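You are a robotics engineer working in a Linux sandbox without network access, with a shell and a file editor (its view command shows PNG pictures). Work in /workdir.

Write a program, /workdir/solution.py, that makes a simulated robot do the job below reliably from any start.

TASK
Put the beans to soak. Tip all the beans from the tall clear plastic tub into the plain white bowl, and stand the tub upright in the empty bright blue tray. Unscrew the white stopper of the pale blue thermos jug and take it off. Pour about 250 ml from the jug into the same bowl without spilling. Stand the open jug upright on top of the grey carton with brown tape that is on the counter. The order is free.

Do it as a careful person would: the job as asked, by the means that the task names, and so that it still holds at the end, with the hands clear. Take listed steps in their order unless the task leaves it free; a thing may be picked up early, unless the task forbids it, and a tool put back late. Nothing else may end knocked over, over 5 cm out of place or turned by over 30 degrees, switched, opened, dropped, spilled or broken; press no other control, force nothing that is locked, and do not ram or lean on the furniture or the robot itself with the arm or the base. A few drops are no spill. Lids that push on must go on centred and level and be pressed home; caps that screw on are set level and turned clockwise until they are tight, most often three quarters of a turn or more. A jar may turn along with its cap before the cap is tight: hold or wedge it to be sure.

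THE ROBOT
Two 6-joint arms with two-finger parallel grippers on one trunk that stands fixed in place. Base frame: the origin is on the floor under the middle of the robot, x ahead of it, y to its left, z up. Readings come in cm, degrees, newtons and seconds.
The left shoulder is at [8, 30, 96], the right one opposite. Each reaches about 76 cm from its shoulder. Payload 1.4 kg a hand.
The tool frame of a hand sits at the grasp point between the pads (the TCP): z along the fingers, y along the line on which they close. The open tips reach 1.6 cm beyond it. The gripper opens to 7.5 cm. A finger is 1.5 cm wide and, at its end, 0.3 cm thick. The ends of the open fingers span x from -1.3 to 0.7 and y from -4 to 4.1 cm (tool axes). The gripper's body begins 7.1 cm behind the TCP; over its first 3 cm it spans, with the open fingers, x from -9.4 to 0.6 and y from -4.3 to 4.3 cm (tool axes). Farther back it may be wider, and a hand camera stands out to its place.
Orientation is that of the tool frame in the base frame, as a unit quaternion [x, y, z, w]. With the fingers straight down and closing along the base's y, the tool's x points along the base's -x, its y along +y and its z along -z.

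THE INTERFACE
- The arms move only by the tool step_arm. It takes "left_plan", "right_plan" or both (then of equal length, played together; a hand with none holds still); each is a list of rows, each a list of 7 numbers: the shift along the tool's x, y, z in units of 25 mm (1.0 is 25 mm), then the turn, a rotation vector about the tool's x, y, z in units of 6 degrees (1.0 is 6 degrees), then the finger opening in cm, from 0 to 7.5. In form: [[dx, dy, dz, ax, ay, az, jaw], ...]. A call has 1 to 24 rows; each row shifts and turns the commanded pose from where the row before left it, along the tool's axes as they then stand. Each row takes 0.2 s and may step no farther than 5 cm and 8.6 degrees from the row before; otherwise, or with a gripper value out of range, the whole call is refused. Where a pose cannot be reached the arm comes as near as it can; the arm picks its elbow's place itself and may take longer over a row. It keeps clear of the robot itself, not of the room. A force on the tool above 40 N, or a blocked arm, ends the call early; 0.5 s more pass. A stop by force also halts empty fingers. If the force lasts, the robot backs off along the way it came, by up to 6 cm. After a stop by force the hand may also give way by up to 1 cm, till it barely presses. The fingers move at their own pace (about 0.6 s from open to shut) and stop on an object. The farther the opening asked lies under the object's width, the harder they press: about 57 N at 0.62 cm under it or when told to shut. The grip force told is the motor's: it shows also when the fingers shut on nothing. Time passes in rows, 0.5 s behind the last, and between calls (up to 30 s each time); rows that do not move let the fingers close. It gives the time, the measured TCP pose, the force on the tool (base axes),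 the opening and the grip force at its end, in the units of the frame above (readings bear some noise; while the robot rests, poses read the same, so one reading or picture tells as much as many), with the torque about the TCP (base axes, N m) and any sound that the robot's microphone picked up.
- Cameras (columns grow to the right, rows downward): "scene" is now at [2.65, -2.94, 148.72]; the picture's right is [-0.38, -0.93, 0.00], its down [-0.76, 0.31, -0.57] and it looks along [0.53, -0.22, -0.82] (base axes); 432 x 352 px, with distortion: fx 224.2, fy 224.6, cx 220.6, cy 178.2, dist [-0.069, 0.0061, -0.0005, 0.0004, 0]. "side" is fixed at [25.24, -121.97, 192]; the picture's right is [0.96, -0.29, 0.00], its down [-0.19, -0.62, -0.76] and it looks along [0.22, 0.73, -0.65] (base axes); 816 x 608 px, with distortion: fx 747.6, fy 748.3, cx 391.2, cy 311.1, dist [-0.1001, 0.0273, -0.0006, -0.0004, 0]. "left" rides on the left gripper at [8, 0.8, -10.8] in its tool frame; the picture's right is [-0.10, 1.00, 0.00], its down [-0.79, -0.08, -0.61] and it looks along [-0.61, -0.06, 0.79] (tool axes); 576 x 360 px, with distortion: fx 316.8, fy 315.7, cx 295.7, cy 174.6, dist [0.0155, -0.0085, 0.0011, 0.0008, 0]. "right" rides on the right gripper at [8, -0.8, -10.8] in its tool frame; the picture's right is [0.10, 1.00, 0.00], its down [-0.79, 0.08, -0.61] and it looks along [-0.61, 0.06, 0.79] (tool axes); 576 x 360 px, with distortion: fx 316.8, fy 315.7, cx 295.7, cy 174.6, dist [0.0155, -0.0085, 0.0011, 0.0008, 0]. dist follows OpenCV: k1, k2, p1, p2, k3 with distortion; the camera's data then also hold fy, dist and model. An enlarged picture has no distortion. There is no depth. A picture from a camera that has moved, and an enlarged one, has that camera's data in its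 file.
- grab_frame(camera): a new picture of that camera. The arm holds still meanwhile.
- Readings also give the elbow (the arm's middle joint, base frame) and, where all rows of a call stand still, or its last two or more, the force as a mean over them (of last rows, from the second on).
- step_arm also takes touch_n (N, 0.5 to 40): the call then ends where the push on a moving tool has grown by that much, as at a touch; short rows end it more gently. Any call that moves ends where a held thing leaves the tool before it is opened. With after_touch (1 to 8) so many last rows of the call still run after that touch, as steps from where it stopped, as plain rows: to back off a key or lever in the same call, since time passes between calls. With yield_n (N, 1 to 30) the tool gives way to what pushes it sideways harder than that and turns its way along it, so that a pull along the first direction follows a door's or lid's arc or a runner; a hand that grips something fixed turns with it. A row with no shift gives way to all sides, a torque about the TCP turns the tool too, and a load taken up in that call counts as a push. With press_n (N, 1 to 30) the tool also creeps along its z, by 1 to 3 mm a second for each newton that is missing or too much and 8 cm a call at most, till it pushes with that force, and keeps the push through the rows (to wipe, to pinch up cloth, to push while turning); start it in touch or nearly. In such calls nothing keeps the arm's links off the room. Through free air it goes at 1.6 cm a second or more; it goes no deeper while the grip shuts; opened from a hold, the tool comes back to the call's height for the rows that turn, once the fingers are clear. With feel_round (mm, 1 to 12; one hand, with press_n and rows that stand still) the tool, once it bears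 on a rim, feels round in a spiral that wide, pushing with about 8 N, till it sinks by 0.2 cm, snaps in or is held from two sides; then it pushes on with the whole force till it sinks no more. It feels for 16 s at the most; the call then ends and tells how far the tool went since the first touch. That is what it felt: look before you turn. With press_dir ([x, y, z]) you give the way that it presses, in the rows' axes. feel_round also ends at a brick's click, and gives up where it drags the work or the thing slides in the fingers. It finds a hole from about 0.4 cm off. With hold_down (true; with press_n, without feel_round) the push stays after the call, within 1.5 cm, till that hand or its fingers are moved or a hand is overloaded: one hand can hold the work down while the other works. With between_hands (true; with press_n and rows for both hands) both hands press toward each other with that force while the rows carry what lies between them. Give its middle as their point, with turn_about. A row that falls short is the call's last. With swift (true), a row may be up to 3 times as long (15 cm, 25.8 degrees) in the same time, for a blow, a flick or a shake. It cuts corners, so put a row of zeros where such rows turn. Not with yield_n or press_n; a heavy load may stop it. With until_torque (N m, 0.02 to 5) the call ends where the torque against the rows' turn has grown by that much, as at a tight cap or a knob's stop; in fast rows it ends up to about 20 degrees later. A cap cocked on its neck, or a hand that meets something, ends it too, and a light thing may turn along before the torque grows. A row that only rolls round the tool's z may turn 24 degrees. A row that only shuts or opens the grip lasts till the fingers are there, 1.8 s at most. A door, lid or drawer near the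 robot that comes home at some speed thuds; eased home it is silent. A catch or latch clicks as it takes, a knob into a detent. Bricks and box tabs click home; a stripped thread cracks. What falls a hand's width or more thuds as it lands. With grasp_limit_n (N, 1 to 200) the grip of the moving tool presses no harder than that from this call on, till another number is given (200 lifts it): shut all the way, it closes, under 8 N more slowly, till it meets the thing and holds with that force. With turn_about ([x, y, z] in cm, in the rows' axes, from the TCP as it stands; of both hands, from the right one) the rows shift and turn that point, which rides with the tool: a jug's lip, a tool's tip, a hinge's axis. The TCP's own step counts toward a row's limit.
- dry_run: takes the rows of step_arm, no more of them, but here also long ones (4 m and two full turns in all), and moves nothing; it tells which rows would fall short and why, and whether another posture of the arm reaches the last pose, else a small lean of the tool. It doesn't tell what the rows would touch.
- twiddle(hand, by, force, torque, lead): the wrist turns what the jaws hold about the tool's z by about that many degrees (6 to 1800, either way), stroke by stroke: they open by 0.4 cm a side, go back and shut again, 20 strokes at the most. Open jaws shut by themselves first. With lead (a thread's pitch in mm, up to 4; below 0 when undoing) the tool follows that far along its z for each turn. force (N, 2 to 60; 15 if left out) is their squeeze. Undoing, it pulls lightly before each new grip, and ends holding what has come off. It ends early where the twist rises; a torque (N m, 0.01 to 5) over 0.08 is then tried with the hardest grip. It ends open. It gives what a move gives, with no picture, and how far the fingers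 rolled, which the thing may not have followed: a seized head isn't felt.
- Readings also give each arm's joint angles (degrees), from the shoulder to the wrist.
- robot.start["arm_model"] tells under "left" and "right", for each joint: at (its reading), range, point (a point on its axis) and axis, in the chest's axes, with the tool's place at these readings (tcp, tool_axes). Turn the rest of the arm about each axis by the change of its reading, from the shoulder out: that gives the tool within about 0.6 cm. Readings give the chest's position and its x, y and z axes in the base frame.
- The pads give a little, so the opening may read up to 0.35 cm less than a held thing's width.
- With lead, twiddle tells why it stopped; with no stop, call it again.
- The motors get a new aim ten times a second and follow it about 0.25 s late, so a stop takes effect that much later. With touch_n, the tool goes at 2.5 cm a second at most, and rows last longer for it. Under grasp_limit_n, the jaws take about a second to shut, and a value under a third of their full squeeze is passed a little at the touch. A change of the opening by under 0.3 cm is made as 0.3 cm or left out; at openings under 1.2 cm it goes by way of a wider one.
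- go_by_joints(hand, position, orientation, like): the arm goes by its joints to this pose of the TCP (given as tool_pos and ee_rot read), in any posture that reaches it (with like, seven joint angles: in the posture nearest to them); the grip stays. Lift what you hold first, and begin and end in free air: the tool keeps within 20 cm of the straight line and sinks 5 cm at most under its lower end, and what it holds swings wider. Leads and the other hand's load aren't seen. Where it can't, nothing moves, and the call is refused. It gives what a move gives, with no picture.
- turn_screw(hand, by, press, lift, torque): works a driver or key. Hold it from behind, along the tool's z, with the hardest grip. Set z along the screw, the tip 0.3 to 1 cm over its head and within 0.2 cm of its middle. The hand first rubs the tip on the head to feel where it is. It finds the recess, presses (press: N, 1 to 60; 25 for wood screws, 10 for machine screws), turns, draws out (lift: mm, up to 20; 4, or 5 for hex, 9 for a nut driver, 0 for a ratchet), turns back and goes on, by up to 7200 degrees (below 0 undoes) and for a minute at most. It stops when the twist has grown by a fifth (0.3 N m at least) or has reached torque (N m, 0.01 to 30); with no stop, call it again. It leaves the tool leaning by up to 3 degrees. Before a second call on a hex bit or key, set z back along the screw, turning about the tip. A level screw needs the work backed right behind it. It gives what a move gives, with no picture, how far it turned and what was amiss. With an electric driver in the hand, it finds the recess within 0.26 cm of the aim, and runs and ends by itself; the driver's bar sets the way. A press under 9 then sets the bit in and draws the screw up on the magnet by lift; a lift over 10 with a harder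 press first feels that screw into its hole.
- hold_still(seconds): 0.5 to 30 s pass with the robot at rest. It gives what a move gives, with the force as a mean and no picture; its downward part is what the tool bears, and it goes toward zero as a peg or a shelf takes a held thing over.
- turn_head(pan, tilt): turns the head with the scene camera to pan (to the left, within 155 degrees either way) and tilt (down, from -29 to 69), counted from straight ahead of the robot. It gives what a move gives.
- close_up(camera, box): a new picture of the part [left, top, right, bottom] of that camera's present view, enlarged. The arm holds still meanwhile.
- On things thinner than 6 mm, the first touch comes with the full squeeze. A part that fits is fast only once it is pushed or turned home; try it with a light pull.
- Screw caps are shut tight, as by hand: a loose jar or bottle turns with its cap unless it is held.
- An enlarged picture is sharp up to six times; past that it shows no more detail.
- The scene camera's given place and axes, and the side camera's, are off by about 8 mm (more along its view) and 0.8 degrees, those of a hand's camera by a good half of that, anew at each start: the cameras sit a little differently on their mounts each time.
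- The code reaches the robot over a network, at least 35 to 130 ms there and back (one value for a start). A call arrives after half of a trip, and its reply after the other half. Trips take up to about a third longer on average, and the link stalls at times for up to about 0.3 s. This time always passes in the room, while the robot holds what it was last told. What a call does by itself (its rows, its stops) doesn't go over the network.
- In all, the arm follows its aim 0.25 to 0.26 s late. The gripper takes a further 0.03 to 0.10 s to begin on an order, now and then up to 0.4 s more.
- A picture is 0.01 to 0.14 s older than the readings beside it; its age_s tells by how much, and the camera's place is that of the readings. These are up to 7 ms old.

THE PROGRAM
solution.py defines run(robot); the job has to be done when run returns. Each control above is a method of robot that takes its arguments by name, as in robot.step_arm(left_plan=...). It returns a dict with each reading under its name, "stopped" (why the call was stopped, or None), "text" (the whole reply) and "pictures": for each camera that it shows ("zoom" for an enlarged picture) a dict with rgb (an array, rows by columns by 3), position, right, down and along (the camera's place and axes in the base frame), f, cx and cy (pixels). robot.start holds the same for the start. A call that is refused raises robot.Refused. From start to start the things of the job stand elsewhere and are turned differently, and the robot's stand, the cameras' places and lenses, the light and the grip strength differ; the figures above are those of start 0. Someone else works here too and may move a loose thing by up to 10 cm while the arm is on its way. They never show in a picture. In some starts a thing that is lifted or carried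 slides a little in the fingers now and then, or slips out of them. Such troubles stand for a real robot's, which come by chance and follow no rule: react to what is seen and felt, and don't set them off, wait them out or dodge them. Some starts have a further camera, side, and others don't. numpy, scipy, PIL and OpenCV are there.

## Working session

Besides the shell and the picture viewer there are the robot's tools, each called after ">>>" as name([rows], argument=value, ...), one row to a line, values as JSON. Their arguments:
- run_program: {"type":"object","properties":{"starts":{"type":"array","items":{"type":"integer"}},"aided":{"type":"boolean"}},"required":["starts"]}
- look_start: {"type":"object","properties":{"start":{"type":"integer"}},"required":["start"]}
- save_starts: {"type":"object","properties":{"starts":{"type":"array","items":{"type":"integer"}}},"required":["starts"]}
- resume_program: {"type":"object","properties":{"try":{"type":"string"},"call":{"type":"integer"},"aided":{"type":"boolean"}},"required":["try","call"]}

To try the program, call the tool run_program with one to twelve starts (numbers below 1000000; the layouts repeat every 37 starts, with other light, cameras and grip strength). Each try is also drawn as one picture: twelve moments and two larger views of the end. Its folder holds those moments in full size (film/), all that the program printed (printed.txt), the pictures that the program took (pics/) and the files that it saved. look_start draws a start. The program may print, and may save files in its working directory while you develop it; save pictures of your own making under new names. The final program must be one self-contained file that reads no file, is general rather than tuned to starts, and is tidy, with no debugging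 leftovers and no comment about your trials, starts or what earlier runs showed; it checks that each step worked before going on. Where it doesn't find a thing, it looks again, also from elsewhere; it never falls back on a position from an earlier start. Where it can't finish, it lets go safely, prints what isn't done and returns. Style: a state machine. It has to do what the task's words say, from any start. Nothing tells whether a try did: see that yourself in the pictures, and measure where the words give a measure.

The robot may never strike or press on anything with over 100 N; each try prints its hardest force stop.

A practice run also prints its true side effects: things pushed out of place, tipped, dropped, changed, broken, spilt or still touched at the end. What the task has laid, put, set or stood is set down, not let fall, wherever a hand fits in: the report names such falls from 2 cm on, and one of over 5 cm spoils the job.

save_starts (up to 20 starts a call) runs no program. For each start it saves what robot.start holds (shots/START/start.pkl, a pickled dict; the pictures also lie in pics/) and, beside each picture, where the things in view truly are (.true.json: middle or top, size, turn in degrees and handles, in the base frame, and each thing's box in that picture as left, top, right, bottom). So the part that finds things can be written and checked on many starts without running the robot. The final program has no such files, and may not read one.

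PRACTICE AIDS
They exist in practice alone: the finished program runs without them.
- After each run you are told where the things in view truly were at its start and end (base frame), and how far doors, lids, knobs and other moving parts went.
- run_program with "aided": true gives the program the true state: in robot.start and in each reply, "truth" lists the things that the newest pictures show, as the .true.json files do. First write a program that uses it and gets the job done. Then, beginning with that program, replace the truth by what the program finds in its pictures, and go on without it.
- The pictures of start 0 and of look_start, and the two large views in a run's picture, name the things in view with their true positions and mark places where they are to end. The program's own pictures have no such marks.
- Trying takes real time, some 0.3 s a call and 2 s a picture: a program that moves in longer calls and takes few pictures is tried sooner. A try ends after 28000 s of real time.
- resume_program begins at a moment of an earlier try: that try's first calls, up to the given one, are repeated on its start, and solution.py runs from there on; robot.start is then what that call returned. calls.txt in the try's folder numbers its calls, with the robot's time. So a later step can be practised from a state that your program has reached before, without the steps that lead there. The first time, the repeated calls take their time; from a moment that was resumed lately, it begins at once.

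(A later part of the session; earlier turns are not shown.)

```bash
cd /workdir && cat src/72_models.py src/74_eyes.py
```

```text
FINGER = [(-4.03, 3.75, -3.54), (-1.45, 3.75, 0.42), (-0.3, 3.75, 1.53), (0.71, 3.75, 1.38), (0.71, 4.0, 1.28),
          (0.71, 4.46, -1.32), (0.71, 5.49, -3.74)]
JUG_SHAPE = [(6.5, 1.05), (6.5, 16.7), (5.6, 18.2), (4.7, 18.8), (4.6, 19.5), (3.15, 21.2), (3.15, 24.2)]
KNOB_SHAPE = [(1.6, 24.2), (1.6, 24.6), (1.9, 25.9), (1.3, 26.35)]
OUTER_RIM, INNER_RIM = (3.15, 0.72), (2.62, 0.62)       # the radius, and how far the spout is drawn out
HANDLE = [(-6.5, 0.0, 16.55), (-10.6, 0.0, 16.2), (-11.65, 0.0, 14.8), (-11.65, 0.0, 7.7), (-10.8, 0.0, 6.4),
          (-6.5, 0.0, 4.0)]
SPOUT_GAP = 2.85 * heading(np.arange(-20.0, 21.0, 10.0)) + JUG_LIP[2] * Z


def fingers_outline(eye):
    finger = strokes(FINGER, 0.3)
    return np.concatenate([finger, finger * (1.0, -1.0, 1.0)])


def jug_rim(radius, spout):
    ways = np.arange(-180.0, 181.0, 7.5)
    return scaled(radius + spout * np.cos(np.radians(np.clip(2.0 * ways, -90.0, 90.0))) ** 2, heading(ways))


def neck_outline(eye, spacing):
    (_, low), (_, high) = JUG_SHAPE[-2:]
    rim = jug_rim(*OUTER_RIM)
    turn = wrap(bearing(rim - eye) - bearing(-eye))
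    parts = [strokes(rim + z * Z, spacing) for z in (low, high)]
    parts += [strokes([rim[k] + low * Z, rim[k] + high * Z], spacing / 2) for k in (turn.argmin(), turn.argmax())]
    return np.concatenate(parts)


def mouth_outline(eye):
    rims = [strokes(jug_rim(*rim) + JUG_LIP[2] * Z, 0.25) for rim in (OUTER_RIM, INNER_RIM)]
    return unhidden(np.concatenate(rims), KNOB_SHAPE, eye)


def knob_outline(eye, spacing):
    parts = [flanks(KNOB_SHAPE, eye, spacing / 2), hoop(*KNOB_SHAPE[2], spacing), hoop(*KNOB_SHAPE[3], spacing)]
    return unhidden(np.concatenate(parts + [neck_outline(eye, spacing)]), JUG_SHAPE + KNOB_SHAPE, eye)


def top_outline(eye):
    return np.concatenate([knob_outline(eye, 0.35), unhidden(flanks(JUG_SHAPE[1:-1], eye, 0.5), JUG_SHAPE, eye)])


def handle_outline(eye):
    parts = [tube(HANDLE, HANDLE_RADIUS, eye, 0.4), flanks(JUG_SHAPE[:2], eye, 0.6)]
    return unhidden(np.concatenate(parts), JUG_SHAPE, eye)


def body_outline(eye):
    return unhidden(np.concatenate([flanks(JUG_SHAPE[:-1], eye, 0.8), hoop(*JUG_SHAPE[0], 0.8)]), JUG_SHAPE, eye)


def bare_jug_outline(eye):
    return np.concatenate([body_outline(eye), knob_outline(eye, 0.8)])


def loop_outline(eye):
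    return unhidden(tube(HANDLE, HANDLE_RADIUS, eye, 0.8), JUG_SHAPE, eye)


def jug_outline(eye):
    return np.concatenate([bare_jug_outline(eye), loop_outline(eye)])


def held_jug_outline(eye):
    top = np.concatenate([neck_outline(eye, 0.5), strokes(jug_rim(*INNER_RIM) + JUG_LIP[2] * Z, 0.5)])
    return np.concatenate([body_outline(eye), unhidden(top, JUG_SHAPE, eye)])


def open_jug_outline(eye):
    return np.concatenate([held_jug_outline(eye), loop_outline(eye)])


def tub_outline(eye):
    ends = np.concatenate([hoop(*TUB_PROFILE[0], 0.6), hoop(*TUB_PROFILE[-1], 0.3)])
    return np.concatenate([flanks(TUB_PROFILE, eye, 0.4), unhidden(ends, TUB_PROFILE, eye)])


def tub_top_outline(eye):
    upper = [(radius_at(TUB_PROFILE, 5.0), 5.0), TUB_PROFILE[-1]]
    return np.concatenate([flanks(upper, eye, 0.4), hoop(*TUB_PROFILE[-1], 0.5)])


def bowl_outline(eye):
    return hoop(BOWL_RADIUS, BOWL_HEIGHT, 0.6)


def corners(size, height):
    return vector([1.0, -1.0, -1.0, 1.0, 1.0], [1.0, 1.0, -1.0, -1.0, 1.0], 0.0) * size / 2 + height * Z


def carton_outline(eye):
    top, foot = corners(CARTON_SIZE, CARTON_SIZE[2]), corners(CARTON_SIZE, 0.0)
    lines = [top] + [[top[0] * (1, 0, 1) + side * TAPE_WIDTH * Y, top[1] * (1, 0, 1) + side * TAPE_WIDTH * Y]
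                     for side in (-0.5, 0.5)]
    for k in range(4):
        middle = (foot[k] + foot[k + 1]) / 2
        if dot(eye - middle, middle) > 0:
            lines.append([top[k], foot[k], foot[k + 1], top[k + 1]])
    return np.concatenate([strokes(line, 1.2) for line in lines])


def tray_outline(eye):
    rims = [corners(np.add(TRAY_SIZE, grown), height) for grown, height in ((0.3, 7.1), (-2.1, 7.4))]
    return np.concatenate([strokes([0.9 * a + 0.1 * b, 0.1 * a + 0.9 * b], 1.0)
                           for rim in rims for a, b in zip(rim, rim[1:])])


@dataclass
class Part:
    """An outline to be fitted, the point that it is turned about, and the least match that counts."""
    outline: callable
    middle: np.ndarray
    least_match: float


@dataclass
class Look(Part):
    """How a whole thing looks: its size, and where it has which colour (a round thing with x towards the eye)."""
    reach: float
    patches: dict = None
    boxy: bool = False


@dataclass
class Hold(Part):
    """A part that a hand takes, and how."""
    thing: str
    jaw: float          # the opening on the way in
    slack: float        # how near the grasp the hand has to come
    openings: tuple     # those of a good grip
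    way_out: tuple      # steps back and up
    squeeze: float = FULL_SQUEEZE


BY_KNOB = Hold(top_outline, 24.0 * Z, 0.27, "jug", WIDE_JAW, 0.5, (2.7, 4.5), ((2.5, 0.5), (5.0, 3.0)))
BY_HANDLE = Hold(handle_outline, np.array(BAR) + Z, 0.3, "jug", HANDLE_JAW, 1.0, (1.0, 2.4), ((4.5, 0.0), (9.0, 1.0)))
BY_SIDES = Hold(tub_outline, 5.5 * Z, 0.38, "tub", WIDE_JAW, 0.45, (5.2, 7.7), ((3.5, 1.0), (5.0, 8.0)), 45.0)
LOOKS = {
    "jug": Look(jug_outline, 13.0 * Z, 0.4, 19.0,
                {"pale blue": vector(*grid([5.0], [-4.0, 0.0, 4.0], [4.0, 9.0, 14.0, 18.0]))}),
    "bowl": Look(bowl_outline, BOWL_HEIGHT * Z, 0.6, 14.0, {"white": ring(7.8, BOWL_HEIGHT)}),
    "tray": Look(tray_outline, 7.0 * Z, 0.6, 24.0,
                 {"bright blue": vector(*grid([-10.0, 0.0, 10.0], [-14.0, -5.0, 5.0, 14.0], [7.5]))}, True),
    "carton": Look(carton_outline, 8.0 * Z, 0.42, 20.0,
                   {"tape": vector(np.linspace(-11.0, 11.0, 9), 0.0, 9.0),
                    "light grey": vector(*grid([-10.0, -6.0, 6.0, 10.0], [-5.0, 5.0], [9.0]))}, True),
    "tub": Look(tub_outline, 5.5 * Z, 0.55, 11.0, {"milky": vector(*grid([2.5], [-1.7, 0.0, 1.7], [2.0, 6.0, 10.0]))}),
}
OPEN_JUG = replace(LOOKS["jug"], outline=open_jug_outline)
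HELD_JUG = replace(LOOKS["jug"], outline=held_jug_outline, least_match=0.36)
JUG_OUTLINES = (jug_outline, open_jug_outline)
JUG_MOUTH = Look(mouth_outline, JUG_LIP[2] * Z, 0.6, 7.0)
TUB_TOP = Look(tub_top_outline, 8.0 * Z, 0.62, 14.0)

# log(blue / red), log(green / red) and log(brightness), and how far each may be off
COLOURS = {
    "pale blue": ((0.16, 0.13, 5.1), (0.1, 0.09, 0.5)),
    "white": ((0.0, 0.0, 5.5), (0.09, 0.08, 0.25)),
    "bright blue": ((0.78, 0.49, 5.0), (0.25, 0.18, 0.6)),
    "tape": ((-0.75, -0.19, 4.9), (0.22, 0.1, 0.4)),
    "light grey": ((0.02, 0.03, 5.35), (0.09, 0.08, 0.35)),
    "milky": ((-0.05, -0.04, 4.85), (0.12, 0.1, 0.3)),
    "beans": ((-0.75, -0.7, 3.8), (0.25, 0.25, 0.5)),
    "counter": ((-0.43, -0.41, 4.5), (0.2, 0.18, 0.7)),
}


def likeness(view, colour):
    """How much each pixel is like the colour, from 0 to 1."""
    red, green, blue = np.moveaxis(np.log(cv2.GaussianBlur(view.rgb, (0, 0), 0.8) + 5.0), -1, 0)
    tones = np.dstack([blue - red, green - red, (red + green + blue) / 3.0])
    middle, spread = COLOURS[colour]
    return np.exp(-0.5 * length((tones - middle) / spread) ** 2).astype(np.float32)


def candidates(view, look, places):
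    """Poses at the places where the wide picture looks most like the thing, the best first."""
    if look.boxy:
        poses = (shift(places[:, None]) @ spin(Z, np.arange(0.0, 180.0, 10.0))).reshape(-1, 4, 4)
    else:
        poses = shift(places) @ spin(Z, bearing(view.eye - places))
    scores = np.mean([view.read(likeness(view, colour), view.pixels(carried(poses, points))).mean(-1)
                      for colour, points in look.patches.items()], 0)
    keep = np.argsort(-scores)[:2500]
    poses, scores = poses[keep], scores[keep]
    eye = vector(0.0 if look.boxy else 50.0, 0.0, view.eye[2] - COUNTER)
    scores *= 0.15 + view.match(poses, look.outline(eye), 2.0)
    found = []
    while len(found) < 3 and scores.max() > 0.08:
        found.append(poses[np.argmax(scores)])
        scores[length(origin(poses) - origin(found[-1])) < 8.0] = 0.0
    return found


def evidence(look, eye, match):
    """How much speaks for a match: it counts for more where more of the outline is in sight."""
    return (match - 0.25) * len(look.outline(eye))


def turned_jug(view, look, pose):
    """The jug's pose turned to match its handle; the dark gap in the spout helps where the handle is hidden."""
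    turns = np.arange(0.0, 360.0, 3.0)
    poses = pose @ spin(Z, turns)
    eyes = [view.eye_of(p) for p in poses]
    scores = np.array([evidence(look, e, view.match(p[None], look.outline(e), 2.0)[0]) for p, e in zip(poses, eyes)])
    near = abs(wrap(turns - turns[np.argmax(scores)])) < 35.0
    scores -= 12.0 * np.log(view.brightness(carried(poses, SPOUT_GAP)) + 20.0)
    return poses[near][np.argmax(scores[near])]


def fit_tub(view, pose, spread, doubt):
    """The tub seen from near by, and the match. A wide search would lose its faint rim, so it goes height by height."""
    spread = np.minimum(spread, (np.inf, np.inf, 0.9, np.inf, np.inf, 0.0))
    fits = [view.fit(tub_outline, pose @ shift(rise * Z), spread, BY_SIDES.middle, doubt, unseen=0.3)
            for rise in np.arange(-4.5, 3.1, 1.5)]
    return max(fits, key=lambda fit: fit[1] - 0.012 * length(origin(fit[0]) - origin(pose)))


def slipped_jugs(view, arm):
    """Of the poses that the jug can swing to in the grip, those that cover the most pale blue."""
    gripped = inverse(handle_grasp(arm, np.eye(4)))
    nod, swing, slide = grid(np.arange(-75.0, 76.0, 12.5), np.arange(-90.0, 91.0, 18.0), [-3.0, 0.0, 3.0])
    poses = (arm.pose @ about(placed(gripped, BAR), spin(Y, nod)) @ gripped @ about(BAR, spin(Z, swing))
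             @ shift(scaled(slide, Z)))
    blue = cv2.resize(likeness(view, "pale blue"), None, fx=0.25, fy=0.25, interpolation=cv2.INTER_AREA)
    shapes = (view.pixels(carried(poses, skin(JUG_PROFILE, 8.0))) / 4).astype(np.int32)
    masks = (cv2.fillConvexPoly(np.zeros(blue.shape, np.uint8), cv2.convexHull(shape), 1) for shape in shapes)
    scores = np.array([np.sum(np.minimum(blue[mask > 0], 0.4) - 0.15) for mask in masks])
    ends = carried(poses, scaled([0.0, JUG_LIP[2]], Z))
    for _ in range(5):
        best = np.argmax(scores)
        yield poses[best]
        scores[length(ends - ends[best]).max(-1) < 5.0] = -np.inf


class Eyes:
    """Finds things with the head camera, and steers the hands by their own cameras."""

    def __init__(self, robot):
        self.robot = robot
        self.mounts = {camera: np.eye(4) for camera in ("scene", "left", "right")}
        self.wide = View(robot.start["pictures"]["scene"])
        self.floor_plan = None
        self.clutter = []

    # ------------------------------------------------------------ the cameras

    def take(self, camera):
        return View(self.robot.grab_frame(camera=camera)["pictures"][camera], self.mounts[camera])

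    def remount(self, camera, view, correction):
        """From now on, move the camera as the correction moves this view."""
        self.mounts[camera] = self.mounts[camera] @ inverse(view.pose) @ correction @ view.pose

    def calibrate(self, arm):
        """Find how a hand's camera sits on its mount, from the open fingers that it sees at the start."""
        view = View(self.robot.start["pictures"][arm.hand])
        seen, match = view.fit(fingers_outline, arm.pose, (1.2, 1.2, 1.2, 0.0, 0.0, 0.0))
        if match > 0.35:
            self.remount(arm.hand, view, arm.pose @ inverse(seen))

    def level(self, feet):
        """Correct the head camera by the feet of things that all stand on the counter; gives the correction."""
        eye, along = self.wide.eye, self.wide.pose[:3, 2]
        doubt = np.array([0.014, 0.014, 0.9])
        slopes = doubt * vector(feet[:, 1] - eye[1], eye[0] - feet[:, 0], along[2])
        fix = doubt * np.linalg.solve(slopes.T @ slopes + 0.4 ** 2 * np.eye(3), slopes.T @ (COUNTER - feet[:, 2]))
        correction = shift(eye + fix[2] * along) @ twist(np.degrees([fix[0], fix[1], 0.0])) @ shift(-eye)
        self.remount("scene", self.wide, correction)
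        return correction

    def glance(self):
        self.wide = self.take("scene")

    def face(self, point):
        way = point - self.wide.eye
        tilt = math.degrees(math.atan2(-way[2], length(way[:2])))
        self.robot.turn_head(pan=float(bearing(way)), tilt=min(tilt, 65.0))
        self.glance()

    def close_up(self, point, reach):
        """An enlarged picture of what lies within that reach of the point."""
        if not self.wide.shows(point, 0.8 * reach * self.wide.focal[0] / length(point - self.wide.eye)):
            self.face(point)
        rim = point + reach * np.vstack([self.wide.pose[:3, :2].T, -self.wide.pose[:3, :2].T])
        pixels = np.clip(self.wide.pixels(rim), 0, self.wide.size - 1)
        reply = self.robot.close_up(camera="scene", box=[int(v) for v in (*pixels.min(0), *pixels.max(0))])
        return View(reply["pictures"]["zoom"], self.mounts["scene"])

    # ------------------------------------------------------------ finding things

    def inspect(self, look, pose, spread):
        """The pose near the given one at which a close look shows the thing, and the match."""
        return self.close_up(placed(pose, look.middle), look.reach).fit(look.outline, pose, spread, look.middle)

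    def scan(self, look, places):
        """The best pose near any of the places, and its match."""
        spread, fits = (4.0, 4.0, 3.0, 2.0, 2.0, 8.0), [(-np.inf, None, 0.0)]
        for pose in candidates(self.wide, look, places):
            view = self.close_up(placed(pose, look.middle), look.reach)
            if look.outline in JUG_OUTLINES:
                pose = turned_jug(view, look, view.fit(bare_jug_outline, pose, spread, look.middle)[0])
            pose, match = view.fit(look.outline, pose, spread, look.middle)
            fits.append((evidence(look, view.eye_of(pose), match), pose, match))
        return max(fits, key=lambda fit: fit[0])[1:]

    def search(self, look, places):
        """The pose of a thing near one of the places, or None. Looks again with the head turned, if need be."""
        self.glance()
        for aside in (0.0, 35.0, -35.0, None):
            pose, match = self.scan(look, places)
            if match > look.least_match:
                return self.turned_by_spout(pose) if look.outline in JUG_OUTLINES else pose
            if aside is not None:
                self.face(places.mean(0) + aside * Y)
        return None

    def turned_by_spout(self, pose):
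        """The jug's pose turned to match its spout, where the handle is behind it."""
        if abs(bearing(self.wide.eye_of(pose))) > 50.0:
            return pose
        mouth, match = self.inspect(JUG_MOUTH, pose, (1.8, 1.8, 1.8, 2.0, 2.0, 22.0))
        return pose @ spin(Z, rotvec(inverse(pose) @ mouth)[2]) if match > JUG_MOUTH.least_match else pose

    def track(self, arm):
        """The pose of the jug that the hand holds by its handle, or None."""
        spread = (3.0, 3.0, 3.0, 10.0, 10.0, 6.0)
        pose, match = self.inspect(HELD_JUG, arm.held, spread)
        if match < 0.55:
            view = self.close_up(origin(arm.pose), 26.0)
            for guess in slipped_jugs(view, arm):
                other, score = view.fit(HELD_JUG.outline, guess, spread, HELD_JUG.middle)
                if score - 0.12 > match:
                    pose, match = other, score - 0.12
        turn = bearing(-placed(inverse(pose) @ arm.held, BAR))      # the handle has to be at the fingers
        return pose @ spin(Z, turn - np.clip(turn, -6.0, 6.0)) if match > HELD_JUG.least_match else None

    def standing(self, look, pose, floor=COUNTER):
        """The thing seen at that pose, moved along the line of sight until it stands on the floor."""
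        ray = placed(pose, look.middle) - self.wide.eye
        at = self.wide.eye + ray * (floor + look.middle[2] - self.wide.eye[2]) / ray[2] - look.middle
        return Thing(at, float(bearing(pose[:3, 0])))

    def sight(self, arm, pose, spread, doubt):
        """Where the hand's camera sees the thing that it expects at the pose, or None."""
        view, part = self.take(arm.hand), arm.hold
        view.eye -= arm.bias
        if part is BY_SIDES:
            seen, match = fit_tub(view, pose, spread, doubt)
        else:
            seen, match = view.fit(part.outline, pose, spread, part.middle, doubt)
        return seen if match > part.least_match else None

    # ------------------------------------------------------------ the rest of the counter

    def chart(self, things):
        """Note where the counter is bare or covered only by the known things, and where tall clutter stands."""
        self.face(np.mean([thing.at for thing in things.values()], 0) - 8.0 * X)
        view = self.wide
        mask = (likeness(view, "counter") > 0.1).astype(np.uint8)
        for name, thing in things.items():
            for x, y, low, high, radius, hx, hy, yaw in solids_of(name, thing):
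                box = carried(shift((x, y, 0.0)) @ spin(Z, math.degrees(yaw)), corners((2 * hx, 2 * hy, 0.0), 0.0))
                points = box[:, None] + np.vstack([ring(radius + 1.5, low), ring(radius + 1.5, high)])
                cv2.fillConvexPoly(mask, cv2.convexHull(view.pixels(points.reshape(-1, 3)).astype(np.int32)), 1)
        mask = cv2.medianBlur(mask, 5).astype(np.float32)
        self.floor_plan, self.clutter = (view, mask), []
        for way in np.arange(-75.0, 76.0, 3.0):
            feet = vector(*view.eye[:2], COUNTER) + scaled(np.arange(36.0, 110.0), heading(way))
            hidden = view.read(1.0 - mask, view.pixels(feet[:, None] + scaled(np.arange(12.0), Z))).mean(-1) > 0.9
            hidden &= (feet[:, 0] > COUNTER_EDGE + 10.0) & (feet[:, 0] < 90.0)
            if hidden.any():
                middle = feet[hidden.argmax()] + 9.0 * heading(way)
                self.clutter.append(solid(middle, COUNTER, COUNTER + 22.0, 3.5, (5.5, 0.0), way))

    def bare(self, places, radius):
        view, mask = self.floor_plan
        probes = places[:, None] + np.vstack([ring(radius, 0.0), ring(radius / 2, 0.0, 5)])
        return view.read(mask, view.pixels(probes)).min(-1) > 0.5

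    # ------------------------------------------------------------ what is in the vessels

    def is_open(self, jug):
        """Whether a good part of the jug's mouth is dark, where the stopper would be white."""
        view = self.close_up(jug.at + JUG_MOUTH.middle, 9.0)
        mouth = view.fit(mouth_outline, jug.pose, (3.0, 3.0, 0.0, 0.0, 0.0, 22.0), JUG_MOUTH.middle)[0]
        return np.mean(view.brightness(carried(mouth, disc(1.9, JUG_LIP[2]))[:, None]) < 80.0) > 0.25

    def bowl_view(self, bowl):
        """A close look at the bowl, and where its foot is in that picture."""
        look = LOOKS["bowl"]
        view = self.close_up(bowl.at + 5.0 * Z, 12.0)
        pose, match = view.fit(look.outline, bowl.pose, (2.0, 2.0, 0.0, 0.0, 0.0, 0.0), look.middle)
        if match < 0.35:
            raise Setback("the bowl is not where it was")
        return view, origin(pose)

    def water_in(self, bowl):
        """Millilitres in the bowl, from the height at which its far wall turns darker and bluer."""
        view, foot = self.bowl_view(bowl)
        step = 0.04
        heights = np.arange(BOWL_INSIDE[0][1], 7.5, step)
        radii = radius_at(BOWL_INSIDE, heights)
        ways = heading(bearing(foot - view.eye) + np.arange(-115.0, 116.0, 3.0))
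        wall = foot + scaled(radii[:, None], ways) + scaled(heights[:, None], Z)
        tones = view.read(np.log(cv2.GaussianBlur(view.rgb, (0, 0), 0.8) + 10.0), view.pixels(wall))
        red, _, blue = np.moveaxis(tones[8:] - tones[:-8], -1, 0)
        scores = (np.clip(red / 0.1, -1.0, 1.0) + np.clip((red - blue) / 0.04, -1.0, 1.0)).mean(-1) / 2
        return float(math.pi * step * np.sum(radii[:scores.argmax() + 4] ** 2)) if scores.max() > 0.35 else 0.0

    def beans_in_bowl(self, bowl):
        """Whether a dark heap lies in the white bowl."""
        view, foot = self.bowl_view(bowl)
        floor = view.brightness(foot + disc(4.0, 3.5)[:, None])
        return np.mean(floor < 0.5 * view.brightness(foot + ring(8.3, 7.4, 36))) > 0.15

    def beans_in_tub(self, tub):
        """Whether beans show in the tub, which is held with its mouth towards the head."""
        radius, height = TUB_PROFILE[-1]
        view = self.close_up(placed(tub, height * Z), 9.0)
        mouth, match = view.fit(lambda eye: hoop(radius, height, 0.3), tub, (3.5, 3.5, 3.5, 0.0, 0.0, 0.0), height * Z)
        beans = view.read(likeness(view, "beans"), view.pixels(carried(mouth, disc(radius - 0.8, height)))) > 0.3
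        return match > 0.4 and beans.mean() > 0.012
```

```bash
cd /workdir && cat src/80_job.py; cat src/95_truth.py src/97_exp.py
```

```text
# ---------------------------------------------------------------- the job

PLACES = vector(*grid(np.arange(COUNTER_EDGE + 2.0, 101.0, 1.5), np.arange(-90.0, 75.0, 1.5), [COUNTER]))
STEPS = {"stopper": "the stopper is not off the jug", "water": "the bowl does not hold the water",
         "jug": "the jug does not stand on the carton", "beans": "the beans are not all in the bowl",
         "tub": "the tub does not stand in the tray"}
MOST_SETBACKS = 7           # for each errand: the survey, the jug and the tub
HINGE_SQUEEZE = 8.0         # so light that the jug's handle can turn between the fingers
AFTERFLOW_ML = 25.0         # what still runs while the jug is tilted back
THREAD_TURN = 400.0         # the stopper stays in its thread for at least this turn


class Job:
    """The state machine. Each state does one step, checks it, and returns the next state."""

    def __init__(self, robot):
        self.robot = robot
        self.arms = Arm(robot, "left"), Arm(robot, "right")
        self.holder = self.turner = self.tipper = None
        self.eyes = Eyes(robot)
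        self.things = {}
        self.done = dict.fromkeys(STEPS, False)
        self.errand, self.failed = "survey", None
        self.setbacks, self.visits = Counter(), Counter()
        self.unscrewed = 0.0

    def run(self):
        state = self.unfold
        while state:
            self.visits[state] += 1
            try:
                state = state()
            except (Setback, self.robot.Refused) as setback:
                print(f"{state.__name__}: {setback}")
                self.failed = state
                self.setbacks.update((self.errand, state))
                state = self.recover if self.setbacks[self.errand] <= MOST_SETBACKS + 3 else None
        for step, complaint in STEPS.items():
            if not self.done[step]:
                print("Not done:", complaint)

    # ------------------------------------------------------------ keeping track of the things

    def look_of(self, name):
        return OPEN_JUG if name == "jug" and self.done["stopper"] else LOOKS[name]

    def solids(self, arm, *skip):
        """What the arm has to keep clear of: the things but those named, the clutter, and the other arm."""
        found = [s for name, thing in self.things.items() if name not in skip for s in solids_of(name, thing)]
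        for other in self.arms:
            if other is not arm and not other.parked:
                found += other.as_solids(other.pose, other.opening)
        return found + self.eyes.clutter

    def round_about(self, name):
        at = self.things[name].at
        return at + vector(*grid(*[np.arange(-13.5, 13.6, 1.5)] * 2, [0.0]))

    def seek(self, name, places):
        pose = self.eyes.search(self.look_of(name), places)
        if pose is None:
            raise Setback(f"the {name} is not to be seen")
        return pose

    def locate(self, name):
        """Find a thing in plain view anew, round the place where it was."""
        pose = self.seek(name, self.round_about(name))
        self.things[name] = self.eyes.standing(self.look_of(name), pose, self.things[name].at[2])
        return self.things[name]

    def refresh(self, name):
        """Look whether a thing, which may be partly hidden, has been moved; if so, note its new place."""
        look, old = self.look_of(name), self.things[name]
        staying = self.eyes.inspect(look, old.pose, (1.2, 1.2, 1.0, 2.0, 2.0, 3.0))[1]
        if staying > 0.75:
            return False
        self.eyes.glance()
        pose, match = self.eyes.scan(look, self.round_about(name))
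        moved = match > max(staying + 0.13, look.least_match) and abs(origin(pose)[2] - old.at[2]) < 4.5
        if moved:
            self.things[name] = self.eyes.standing(look, pose, old.at[2])
        return moved

    def confirm(self, name):
        if self.refresh(name):
            raise Setback(f"the {name} has been moved")

    def watch(self, arm):
        """Look at the jug in the hand. A small offset of its handle is the arm's error; the rest has slipped."""
        seen = self.eyes.track(arm)
        if seen is not None:
            offset = placed(seen, BAR) - placed(arm.held, BAR)
            arm.correct(offset / max(length(offset) / 2.0, 1.0))
            arm.load.pose = inverse(arm.pose) @ seen
        return seen is not None

    def check_jug(self, arm):
        if not self.watch(arm):
            raise Setback("the jug is not to be seen in the hand")
        arm.check_grip()

    def tub_in_tray(self):
        pose, match = self.eyes.inspect(TUB_TOP, self.things["tub"].pose, (4.0, 4.0, 2.0, 3.0, 3.0, 0.0))
        foot = self.eyes.standing(TUB_TOP, pose).at
        return match > TUB_TOP.least_match and within(self.things["tray"], TRAY_FLOOR, foot)

    def regauge(self, arm):
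        """Note how the tub now sits in the fingers, as the hand's camera sees it."""
        arm.check_grip()
        seen = self.eyes.sight(arm, arm.held, (1.6, 1.2, 1.2, 4.0, 7.0, 0.0), 0.035)
        if seen is not None:
            arm.load.pose = inverse(arm.pose) @ seen

    # ------------------------------------------------------------ shared moves

    def steer(self, arm, grasp, reach):
        """Correct the arm by what its own camera sees. Gives the grasp, rolled to fit where the fit is tight."""
        pose, middle = self.things[arm.hold.thing].pose, arm.hold.middle
        seen = self.eyes.sight(arm, pose, (reach,) * 3 + (8.0, 8.0, 6.0), [0.013 * reach ** 2] * 3 + [0.03] * 3)
        if seen is None:
            raise Setback(f"the {arm.hand} hand does not see the {arm.hold.thing}")
        arm.correct(placed(pose, middle) - placed(seen, middle))
        ahead = heading(yaw_of(grasp))
        roll = 0.0 if arm.hold is BY_KNOB else dot(rotvec(seen @ inverse(pose)), ahead)
        return about(origin(grasp), spin(ahead, np.clip(roll, -7.0, 7.0))) @ grasp

    def close_in(self, arm, grasp):
        """Bring the open hand the last bit to the grasp. A thing that keeps receding is being pushed."""
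        arm.settle(0.4, 2)
        arm.glide(self.steer(arm, grasp, 2.5), 1.2)
        bias = arm.bias
        for attempt in range(4):
            arm.settle()
            goal = self.steer(arm, grasp, 1.5)
            if length(origin(arm.pose) - origin(goal)) < arm.hold.slack * (1.0 + attempt / 3.0):
                return
            if length(arm.bias - bias) > 2.5:
                break
            arm.hop(goal)
        raise Setback(f"the {arm.hand} hand does not get round the {arm.hold.thing}")

    def reach_for(self, arm, hold, grasp):
        arm.jaw = hold.jaw
        arm.travel(backed(grasp, *STAND_OFF), self.solids(arm))
        if not any(other.hold for other in self.arms):
            self.confirm(hold.thing)
        arm.hold = hold
        arm.settle(0.4, 2)
        arm.glide(backed(self.steer(arm, grasp, 3.0), 5.5), 1.2)
        arm.correct(0.4 * arm.bias)                     # a look from afar is not wholly trusted
        self.close_in(arm, grasp)

    def pinch_knob(self, arm):
        """Shut the hand on the knob. A narrow grip has only its top, a wide one has the jug's neck."""
        arm.set_jaw(0.0)
        for _ in range(2):
            if 2 * KNOB_RADIUS - 0.25 < arm.opening < BY_KNOB.openings[1]:
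                break
            rise = 0.7 if arm.opening > 2 * KNOB_RADIUS else -0.5
            arm.set_jaw(WIDE_JAW)
            arm.hop(shift(rise * Z) @ arm.goal)
            arm.settle(0.25)
            arm.set_jaw(0.0)
        arm.check_grip()
        arm.relax()

    def right_jug(self, arm):
        """Stand the jug on the counter, however it hangs in the hand."""
        for rise in (5.0, 3.0):
            self.watch(arm)
            goal = plan_righting(arm, arm.load, origin(arm.held), self.solids(arm), self.eyes.bare)
            arm.travel(shift(rise * Z) @ goal, self.solids(arm))
            arm.weigh()
        arm.land(goal)
        arm.set_jaw(0.0, HINGE_SQUEEZE)
        for _ in range(5):
            self.watch(arm)
            if tilt_of(arm.held) < 9.0:
                return
            tools, jugs = swinging_up(arm.pose, arm.held)
            for pose in shift(origin(tools[1:]) - origin(arm.pose)) @ arm.goal:
                arm.glide(pose, 0.8)
            arm.load.pose = inverse(arm.pose) @ jugs[-1]
        arm.relax()
        arm.set_jaw(0.0)
        arm.load.weight = JUG_WEIGHT - WANTED_ML / 100.0
        raise Setback("the jug does not come upright")

    def feels_tub(self, arm):
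        """Shut the fingers a little. Open, they are hardly wider than the tub, so it may have come along."""
        arm.set_jaw(6.4, BY_SIDES.squeeze)
        return arm.opening > 6.85

    def shed_tub(self, arm, grasp):
        """Draw the open fingers back off the tub; if it comes along, push it back by their tips."""
        arm.glide(grasp, 1.0)
        for _ in range(3):
            arm.glide(backed(grasp, *BY_SIDES.way_out[0]), 1.0)
            if not self.feels_tub(arm):
                return arm.release()
            arm.glide(backed(grasp, 1.5, 0.3), 1.0)
            arm.release()

    def check_tub_left(self, arm, grasp):
        if self.feels_tub(arm):
            arm.source = shift(self.things.pop("tub").at) @ spin(Z, yaw_of(grasp))
            arm.hold, arm.load = BY_SIDES, tub_load(arm.source, grasp)
            raise Setback("the tub sticks between the fingers")

    def withdraw(self, arm):
        """Open the hand, note where its load is left, and go home."""
        if arm.load.name:
            at = origin(arm.held)
            on_carton = within(self.things["carton"], CARTON_SIZE, at)
            floor = COUNTER + (CARTON_SIZE[2] if on_carton else 0.0)
            self.things[arm.load.name] = Thing(vector(at[0], at[1], floor), float(bearing(arm.held[:3, 0])))
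            arm.load = NO_LOAD
        if arm.hold:
            arm.relax()
            arm.release()
            hold, grasp = arm.hold, arm.goal
            if hold is BY_SIDES:
                grasp = down_the_tub(grasp)
                self.shed_tub(arm, grasp)
            arm.hold = None
            for pose in stations(grasp, *hold.way_out)[1:]:
                arm.glide(pose, 1.0)
            if hold is BY_SIDES:
                self.check_tub_left(arm, grasp)
        if not arm.parked:
            arm.trim = np.zeros(6)
            arm.travel(arm.home, self.solids(arm), risk=10.0)
            arm.correct(arm.bias)
            arm.hop(arm.home)

    # ------------------------------------------------------------ states: finding out what to do

    def unfold(self):
        for arm in self.arms:
            self.eyes.calibrate(arm)
            arm.unfold()
        return self.survey

    def survey(self):
        """Find all things, and choose the hand that reaches both the bowl and the carton with the jug."""
        poses = {name: self.seek(name, PLACES) for name in LOOKS}
        correction = self.eyes.level(origin(np.stack(list(poses.values()))))
        self.eyes.glance()
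        self.things = {name: self.eyes.standing(LOOKS[name], correction @ pose) for name, pose in poses.items()}
        self.eyes.chart(self.things)
        costs = []
        for arm in self.arms:
            load, solids = jug_load(np.eye(4), handle_grasp(arm, np.eye(4))), self.solids(arm, "jug")
            lighter = replace(load, weight=JUG_WEIGHT - WANTED_ML / 100.0)
            costs.append(pour_options(arm, load, self.things["bowl"], solids, self.eyes.wide.eye)[1].min()
                         + carton_options(arm, lighter, self.things["carton"], solids)[1].min())
        self.holder, self.turner = self.arms[::1 if costs[0] < costs[1] + 0.3 else -1]
        return self.choose

    def review(self):
        """With the hands clear, look how everything stands."""
        if self.errand == "jug":
            jug = self.locate("jug")
            self.done["stopper"] = self.done["stopper"] or self.eyes.is_open(jug)
            self.done["jug"] = jug.at[2] > COUNTER + 1.0 and within(self.things["carton"], CARTON_SIZE, jug.at, 3.0)
        else:
            self.done["tub"] = self.tub_in_tray()
        if not self.done["tub"]:
            for name in ("bowl", "tray", "tub") + (() if self.done["jug"] else ("carton",)):
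                self.refresh(name)
        return self.choose

    def choose(self):
        """The water goes first, as it is measured in the empty bowl."""
        for errand, state in (("jug", self.turn_jug), ("tub", self.take_tub)):
            if not self.done[errand] and self.setbacks[errand] < MOST_SETBACKS and self.visits[state] < 12:
                self.errand = errand
                return state
        return None

    def recover(self):
        """Try the step twice more with what is still well in the hand; else let go and take a fresh look."""
        for arm in self.arms:
            arm.feel()
        carrying = any(arm.laden and not arm.askew for arm in self.arms)
        repeatable = (self.stow_stopper, self.pour_water, self.place_jug, self.tip_beans, self.check_beans,
                      self.place_tub)
        hopeful = self.setbacks[self.failed] % 3 and self.setbacks[self.errand] < MOST_SETBACKS
        return self.failed if carrying and hopeful and self.failed in repeatable else self.let_go

    def let_go(self):
        """Put down what is still in the hands, and clear them away."""
        for arm in sorted(self.arms, key=lambda arm: arm is self.holder):
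            if arm.laden and arm.hold is BY_HANDLE:
                self.right_jug(arm)
            elif arm.laden:
                goal = arm.load.tool_at(arm.source)
                arm.travel(shift(2.5 * Z) @ goal, self.solids(arm, "jug"), risk=10.0)
                arm.land(goal)
            self.withdraw(arm)
        if self.setbacks[self.errand] > MOST_SETBACKS:
            return None if self.errand == "survey" else self.choose
        return self.survey if self.errand == "survey" else self.review

    # ------------------------------------------------------------ states: the jug

    def turn_jug(self):
        """Carry the jug by its knob until one hand can take its handle and the other its stopper."""
        arm, jug, solids = self.holder, self.things["jug"], self.solids(self.holder, "jug")
        if self.done["stopper"] or hold_cost(arm, self.turner, jug.at[None], np.array([jug.yaw]), solids)[0] < 1.2:
            return self.hold_jug
        grasp, path = plan_jug_move(arm, self.turner, jug, solids, self.eyes.bare)
        self.reach_for(arm, BY_KNOB, grasp)
        self.pinch_knob(arm)
        arm.lift(jug_load(jug.pose, arm.pose, 10.0), 2.5)
        arm.weigh()
        for pose in path[1:]:
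            arm.check_grip()
            arm.glide(arm.load.tool_at(shift(2.5 * Z) @ pose), 3.0, 6.0)
            arm.source = pose
        arm.land(arm.load.tool_at(path[-1]))
        self.withdraw(arm)
        return self.review

    def hold_jug(self):
        arm = self.holder
        self.reach_for(arm, BY_HANDLE, handle_grasp(arm, self.things["jug"].pose))
        arm.set_jaw(0.0)
        arm.check_grip()
        arm.relax(3)
        return self.lift_jug if self.done["stopper"] else self.unscrew

    def unscrew(self):
        """Turn the stopper stroke by stroke, in the end with a pull, until it comes up."""
        arm, jug = self.turner, self.things["jug"]
        pitch, first, last = plan_strokes(arm, jug.at, self.solids(arm, "jug") + solids_of("jug", jug)[3:])
        start, t = (first + last) / 2, fractions(16)
        self.reach_for(arm, BY_KNOB, knob_grasp(jug.at, start, pitch))
        for _ in range(round(1100.0 / (last - first))):
            self.pinch_knob(arm)
            self.holder.feel()
            gripped, anchor = arm.pose, placed(inverse(self.holder.pose), origin(arm.pose))
            self.unscrewed += last - start
            pull = 2.5 if self.unscrewed > THREAD_TURN else 0.5
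            stroke = about(jug.at, spin(Z, t * (last - start))) @ gripped
            arm.follow(shift(scaled(pull * t, Z)) @ stroke)
            if self.stopper_rise(anchor) > 1.2:
                arm.glide(shift(5.3 * Z) @ stroke[-5], 0.6)
                if self.stopper_rise(anchor) > 2.8 and arm.opening > BY_KNOB.openings[0]:
                    arm.source = shift(jug.at + (KNOB_TOP - STOPPER_HEIGHT) * Z)
                    arm.load = Load("stopper", inverse(gripped) @ arm.source, STOPPER_POINTS)
                    arm.glide(shift(1.5 * Z) @ arm.goal, 0.8)
                    return self.stow_stopper
            arm.glide(stroke[-1], 0.8)                  # a stopper that is loose is set back, not let fall
            start = first
            arm.relax(2)
            arm.set_jaw(WIDE_JAW)
            arm.glide(backed(knob_grasp(jug.at, last, pitch), 3.0, 1.8))
            arm.follow(backed(knob_grasp(jug.at, last + fractions(12) * (first - last), pitch), 3.0, 1.8))
            arm.glide(backed(knob_grasp(jug.at, first, pitch), 3.0, 0.5))
            self.close_in(arm, knob_grasp(jug.at, first, pitch))
        raise Setback("the stopper does not come loose")

    def stopper_rise(self, anchor):
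        """How far the turning hand has risen over the anchor, a point that rides with the holding hand."""
        self.holder.feel()
        return origin(self.turner.pose)[2] - placed(self.holder.pose, anchor)[2]

    def stow_stopper(self):
        arm = self.turner
        arm.check_grip()
        goal = plan_stopper_place(arm, arm.load, self.solids(arm), self.eyes.bare)
        arm.travel(backed(goal, 0.0, 5.0), self.solids(arm))
        arm.check_grip()
        arm.land(goal)
        self.withdraw(arm)
        self.done["stopper"] = self.eyes.is_open(self.things["jug"])
        if not self.done["stopper"]:
            raise Setback("the stopper is still in the jug")
        return self.lift_jug

    def lift_jug(self):
        arm = self.holder
        for name in ("bowl", "carton"):
            self.refresh(name)
        arm.lift(jug_load(self.things.pop("jug").pose, arm.pose, 10.0), 3.0)
        arm.weigh()
        return self.place_jug if self.done["water"] else self.pour_water

    def pour_water(self):
        arm = self.holder
        self.check_jug(arm)
        self.refresh("bowl")
        bowl = self.things["bowl"]
        paths, costs = pour_options(arm, arm.load, bowl, self.solids(arm), self.eyes.wide.eye)
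        jugs = paths[cheapest(costs, "the jug does not reach the bowl")] @ arm.load.pose
        arm.travel(arm.load.tool_at(shift(2.0 * Z) @ jugs[0]), self.solids(arm))
        arm.settle(0.5, 2)
        self.check_jug(arm)
        self.confirm("bowl")
        self.meter(arm, bowl, shift(self.eyes.bowl_view(bowl)[1] - bowl.at) @ jugs)
        self.robot.hold_still(seconds=3.0)
        water = self.eyes.water_in(bowl)
        if water < WANTED_ML - AFTERFLOW_ML - 5.0:
            raise Setback(f"only {water:.0f} ml are in the bowl")
        print(f"The bowl holds {water:.0f} ml.")
        self.done["water"] = True
        return self.place_jug

    def meter(self, arm, bowl, jugs):
        """Tilt the jug through its poses, ever more slowly, till what still runs will be enough; then tilt it back."""
        def tilted(deg):
            k = min(np.searchsorted(JUG_TILTS, deg, "right"), len(jugs) - 1)
            t = (deg - JUG_TILTS[k - 1]) / (JUG_TILTS[k] - JUG_TILTS[k - 1])
            return arm.load.tool_at(blend(jugs[k - 1], jugs[k], np.array([t]))[0])

        tilt, weight = JUG_TILTS[0], arm.load.weight
        before = last = water = self.eyes.water_in(bowl)
        try:
            while water + 0.5 * (water - last) + AFTERFLOW_ML < WANTED_ML and tilt < JUG_TILTS[-1]:
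                if water < before + 20.0:
                    tilt += np.interp(tilt, (70.0, 86.0), (7.0, 1.3))
                else:
                    tilt += 1.0 if water < 0.45 * WANTED_ML else 0.4
                arm.follow([tilted(tilt)])
                if 77.0 < tilt < 82.0:
                    self.check_jug(arm)
                last, water = water, self.eyes.water_in(bowl)
                arm.load.weight = weight - (water - before) / 100.0
        finally:
            for deg in np.linspace(tilt, JUG_TILTS[0], 6)[1:] if arm.laden and not arm.askew else ():
                arm.hop(tilted(deg))

    def place_jug(self):
        arm = self.holder
        self.check_jug(arm)
        for rise in (6.0, 4.0):
            tools, costs = carton_options(arm, arm.load, self.things["carton"], self.solids(arm))
            costs += length(origin(tools) - origin(arm.pose)) / 50.0
            goal = tools[cheapest(costs, "the jug does not reach the carton")] @ arm.load.pose
            arm.travel(arm.load.tool_at(shift(rise * Z) @ goal), self.solids(arm))
            arm.weigh()
            arm.settle(0.5, 2)
            self.check_jug(arm)
        self.confirm("carton")
        arm.land(arm.load.tool_at(goal))
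        self.withdraw(arm)
        return self.review

    # ------------------------------------------------------------ states: the tub

    def take_tub(self):
        tub, solids = self.locate("tub"), self.solids(None, "tub")
        uses = [lambda arm, load: tipping_options(arm, load, self.things["bowl"], solids),
                lambda arm, load: tray_options(arm, load, self.things["tray"], self.solids(arm, "tub", "tray"))]
        arm, grasp = plan_tub_grasp(self.arms, tub, uses, solids)
        self.tipper = arm
        self.reach_for(arm, BY_SIDES, grasp)
        arm.set_jaw(0.0)
        arm.check_grip()
        arm.relax()
        load = tub_load(shift(self.things.pop("tub").at) @ spin(Z, yaw_of(arm.pose)), arm.pose)
        arm.correct(arm.bias * (0.6, 0.6, 0.0))         # much of it comes from nudging the tub, and holds only here
        arm.lift(load, 5.0)
        return self.place_tub if self.done["beans"] else self.tip_beans

    def tip_beans(self):
        arm = self.tipper
        for loyalty in (0.0, 0.02):
            self.regauge(arm)
            paths, costs = tipping_options(arm, arm.load, self.things["bowl"], self.solids(arm))
            costs += loyalty * length(rotvec(inverse(arm.pose) @ paths[:, 0]))
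            tools = paths[cheapest(costs, "the tub does not reach the bowl")]
            arm.travel(tools[0], self.solids(arm))
        self.confirm("bowl")
        arm.settle(0.4, 2)
        arm.follow(blend(tools[:-1], tools[1:], fractions(6)).reshape(-1, 4, 4))
        arm.follow(tools[[-2, -2, -1, -1, -1] * 3])
        arm.load.weight = 0.3
        arm.glide(TUB_RETURN @ tools[-1])
        arm.follow(TUB_RETURN @ blend(tools[:0:-1], tools[-2::-1], fractions(2)).reshape(-1, 4, 4))
        return self.check_beans

    def check_beans(self):
        """Show the inside of the tub to the head camera, and look for the heap in the bowl."""
        arm = self.tipper
        tools, costs = showing_options(arm, arm.load, self.eyes.wide.eye, self.solids(arm))
        arm.travel(tools[cheapest(costs, "the tub cannot be shown")], self.solids(arm))
        self.regauge(arm)
        self.done["beans"] = not self.eyes.beans_in_tub(arm.held)
        return self.place_tub if self.done["beans"] or self.visits[self.tip_beans] > 3 else self.tip_beans

    def place_tub(self):
        arm = self.tipper
        self.refresh("tray")
        self.regauge(arm)
        paths, costs = tray_options(arm, arm.load, self.things["tray"], self.solids(arm, "tray"))
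        path = paths[cheapest(costs, "the tub does not reach the tray")] @ arm.load.pose
        arm.travel(arm.load.tool_at(path[0]), self.solids(arm))
        arm.settle(0.4, 2)
        self.regauge(arm)
        self.confirm("tray")
        arm.glide(arm.load.tool_at(path[1]))
        arm.land(arm.load.tool_at(path[2]))
        self.withdraw(arm)
        self.done["beans"] &= self.eyes.beans_in_bowl(self.things["bowl"])
        return self.review


def run(robot):
    Job(robot).run()
def things_from(T):
    out = {}
    foot = lambda t: np.array([*t.get('centre', t.get('top'))[:2], COUNTER])
    for name, key in (('bean tub', 'tub'), ('noodle bowl', 'bowl'), ('spare straw carton', 'carton'), ('blue tray', 'tray')):
        if name in T: out[key] = Thing(foot(T[name]), T[name].get('yaw', 0.0))
    if 'thermos jug' in T:
        j = T['thermos jug']; out['jug'] = Thing(foot(j) - 3.0 * heading(j['yaw']), wrap(j['yaw'] + 180.0))
        out['jug'].at[2] = j['centre'][2] - 12.1
    return out
def peek(name):
    f = getattr(Arm, name)
    def g(self, *a, **k):
        out = f(self, *a, **k)
        if self.hold is BY_SIDES and origin(self.pose)[0] > 62:
            r = self.robot.grab_frame(camera='scene')
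            say('   PEEK', name, origin(self.pose), 'bend %.0f' % (self.solve(self.pose)[2] - FOREARM_BEND), 'op', self.opening, 'pitch %.0f' % -np.degrees(np.arcsin(self.pose[2, 2])), brief('bean tub', 'blue tray'))
        return out
    setattr(Arm, name, g)
peek('land'); peek('set_jaw')
def run(robot):
    job = Job(Spy(robot)); JOB.append(job); job.done.update(stopper=True, water=True, jug=True)
    job.look_of = lambda name: LOOKS[name]
    try: job.run(); say('== end', LAST.get('n'), 't%.0f' % LAST.get('t', 0), job.done)
    except Exception:
        say(traceback.format_exc()); print(traceback.format_exc()[-300:])
```

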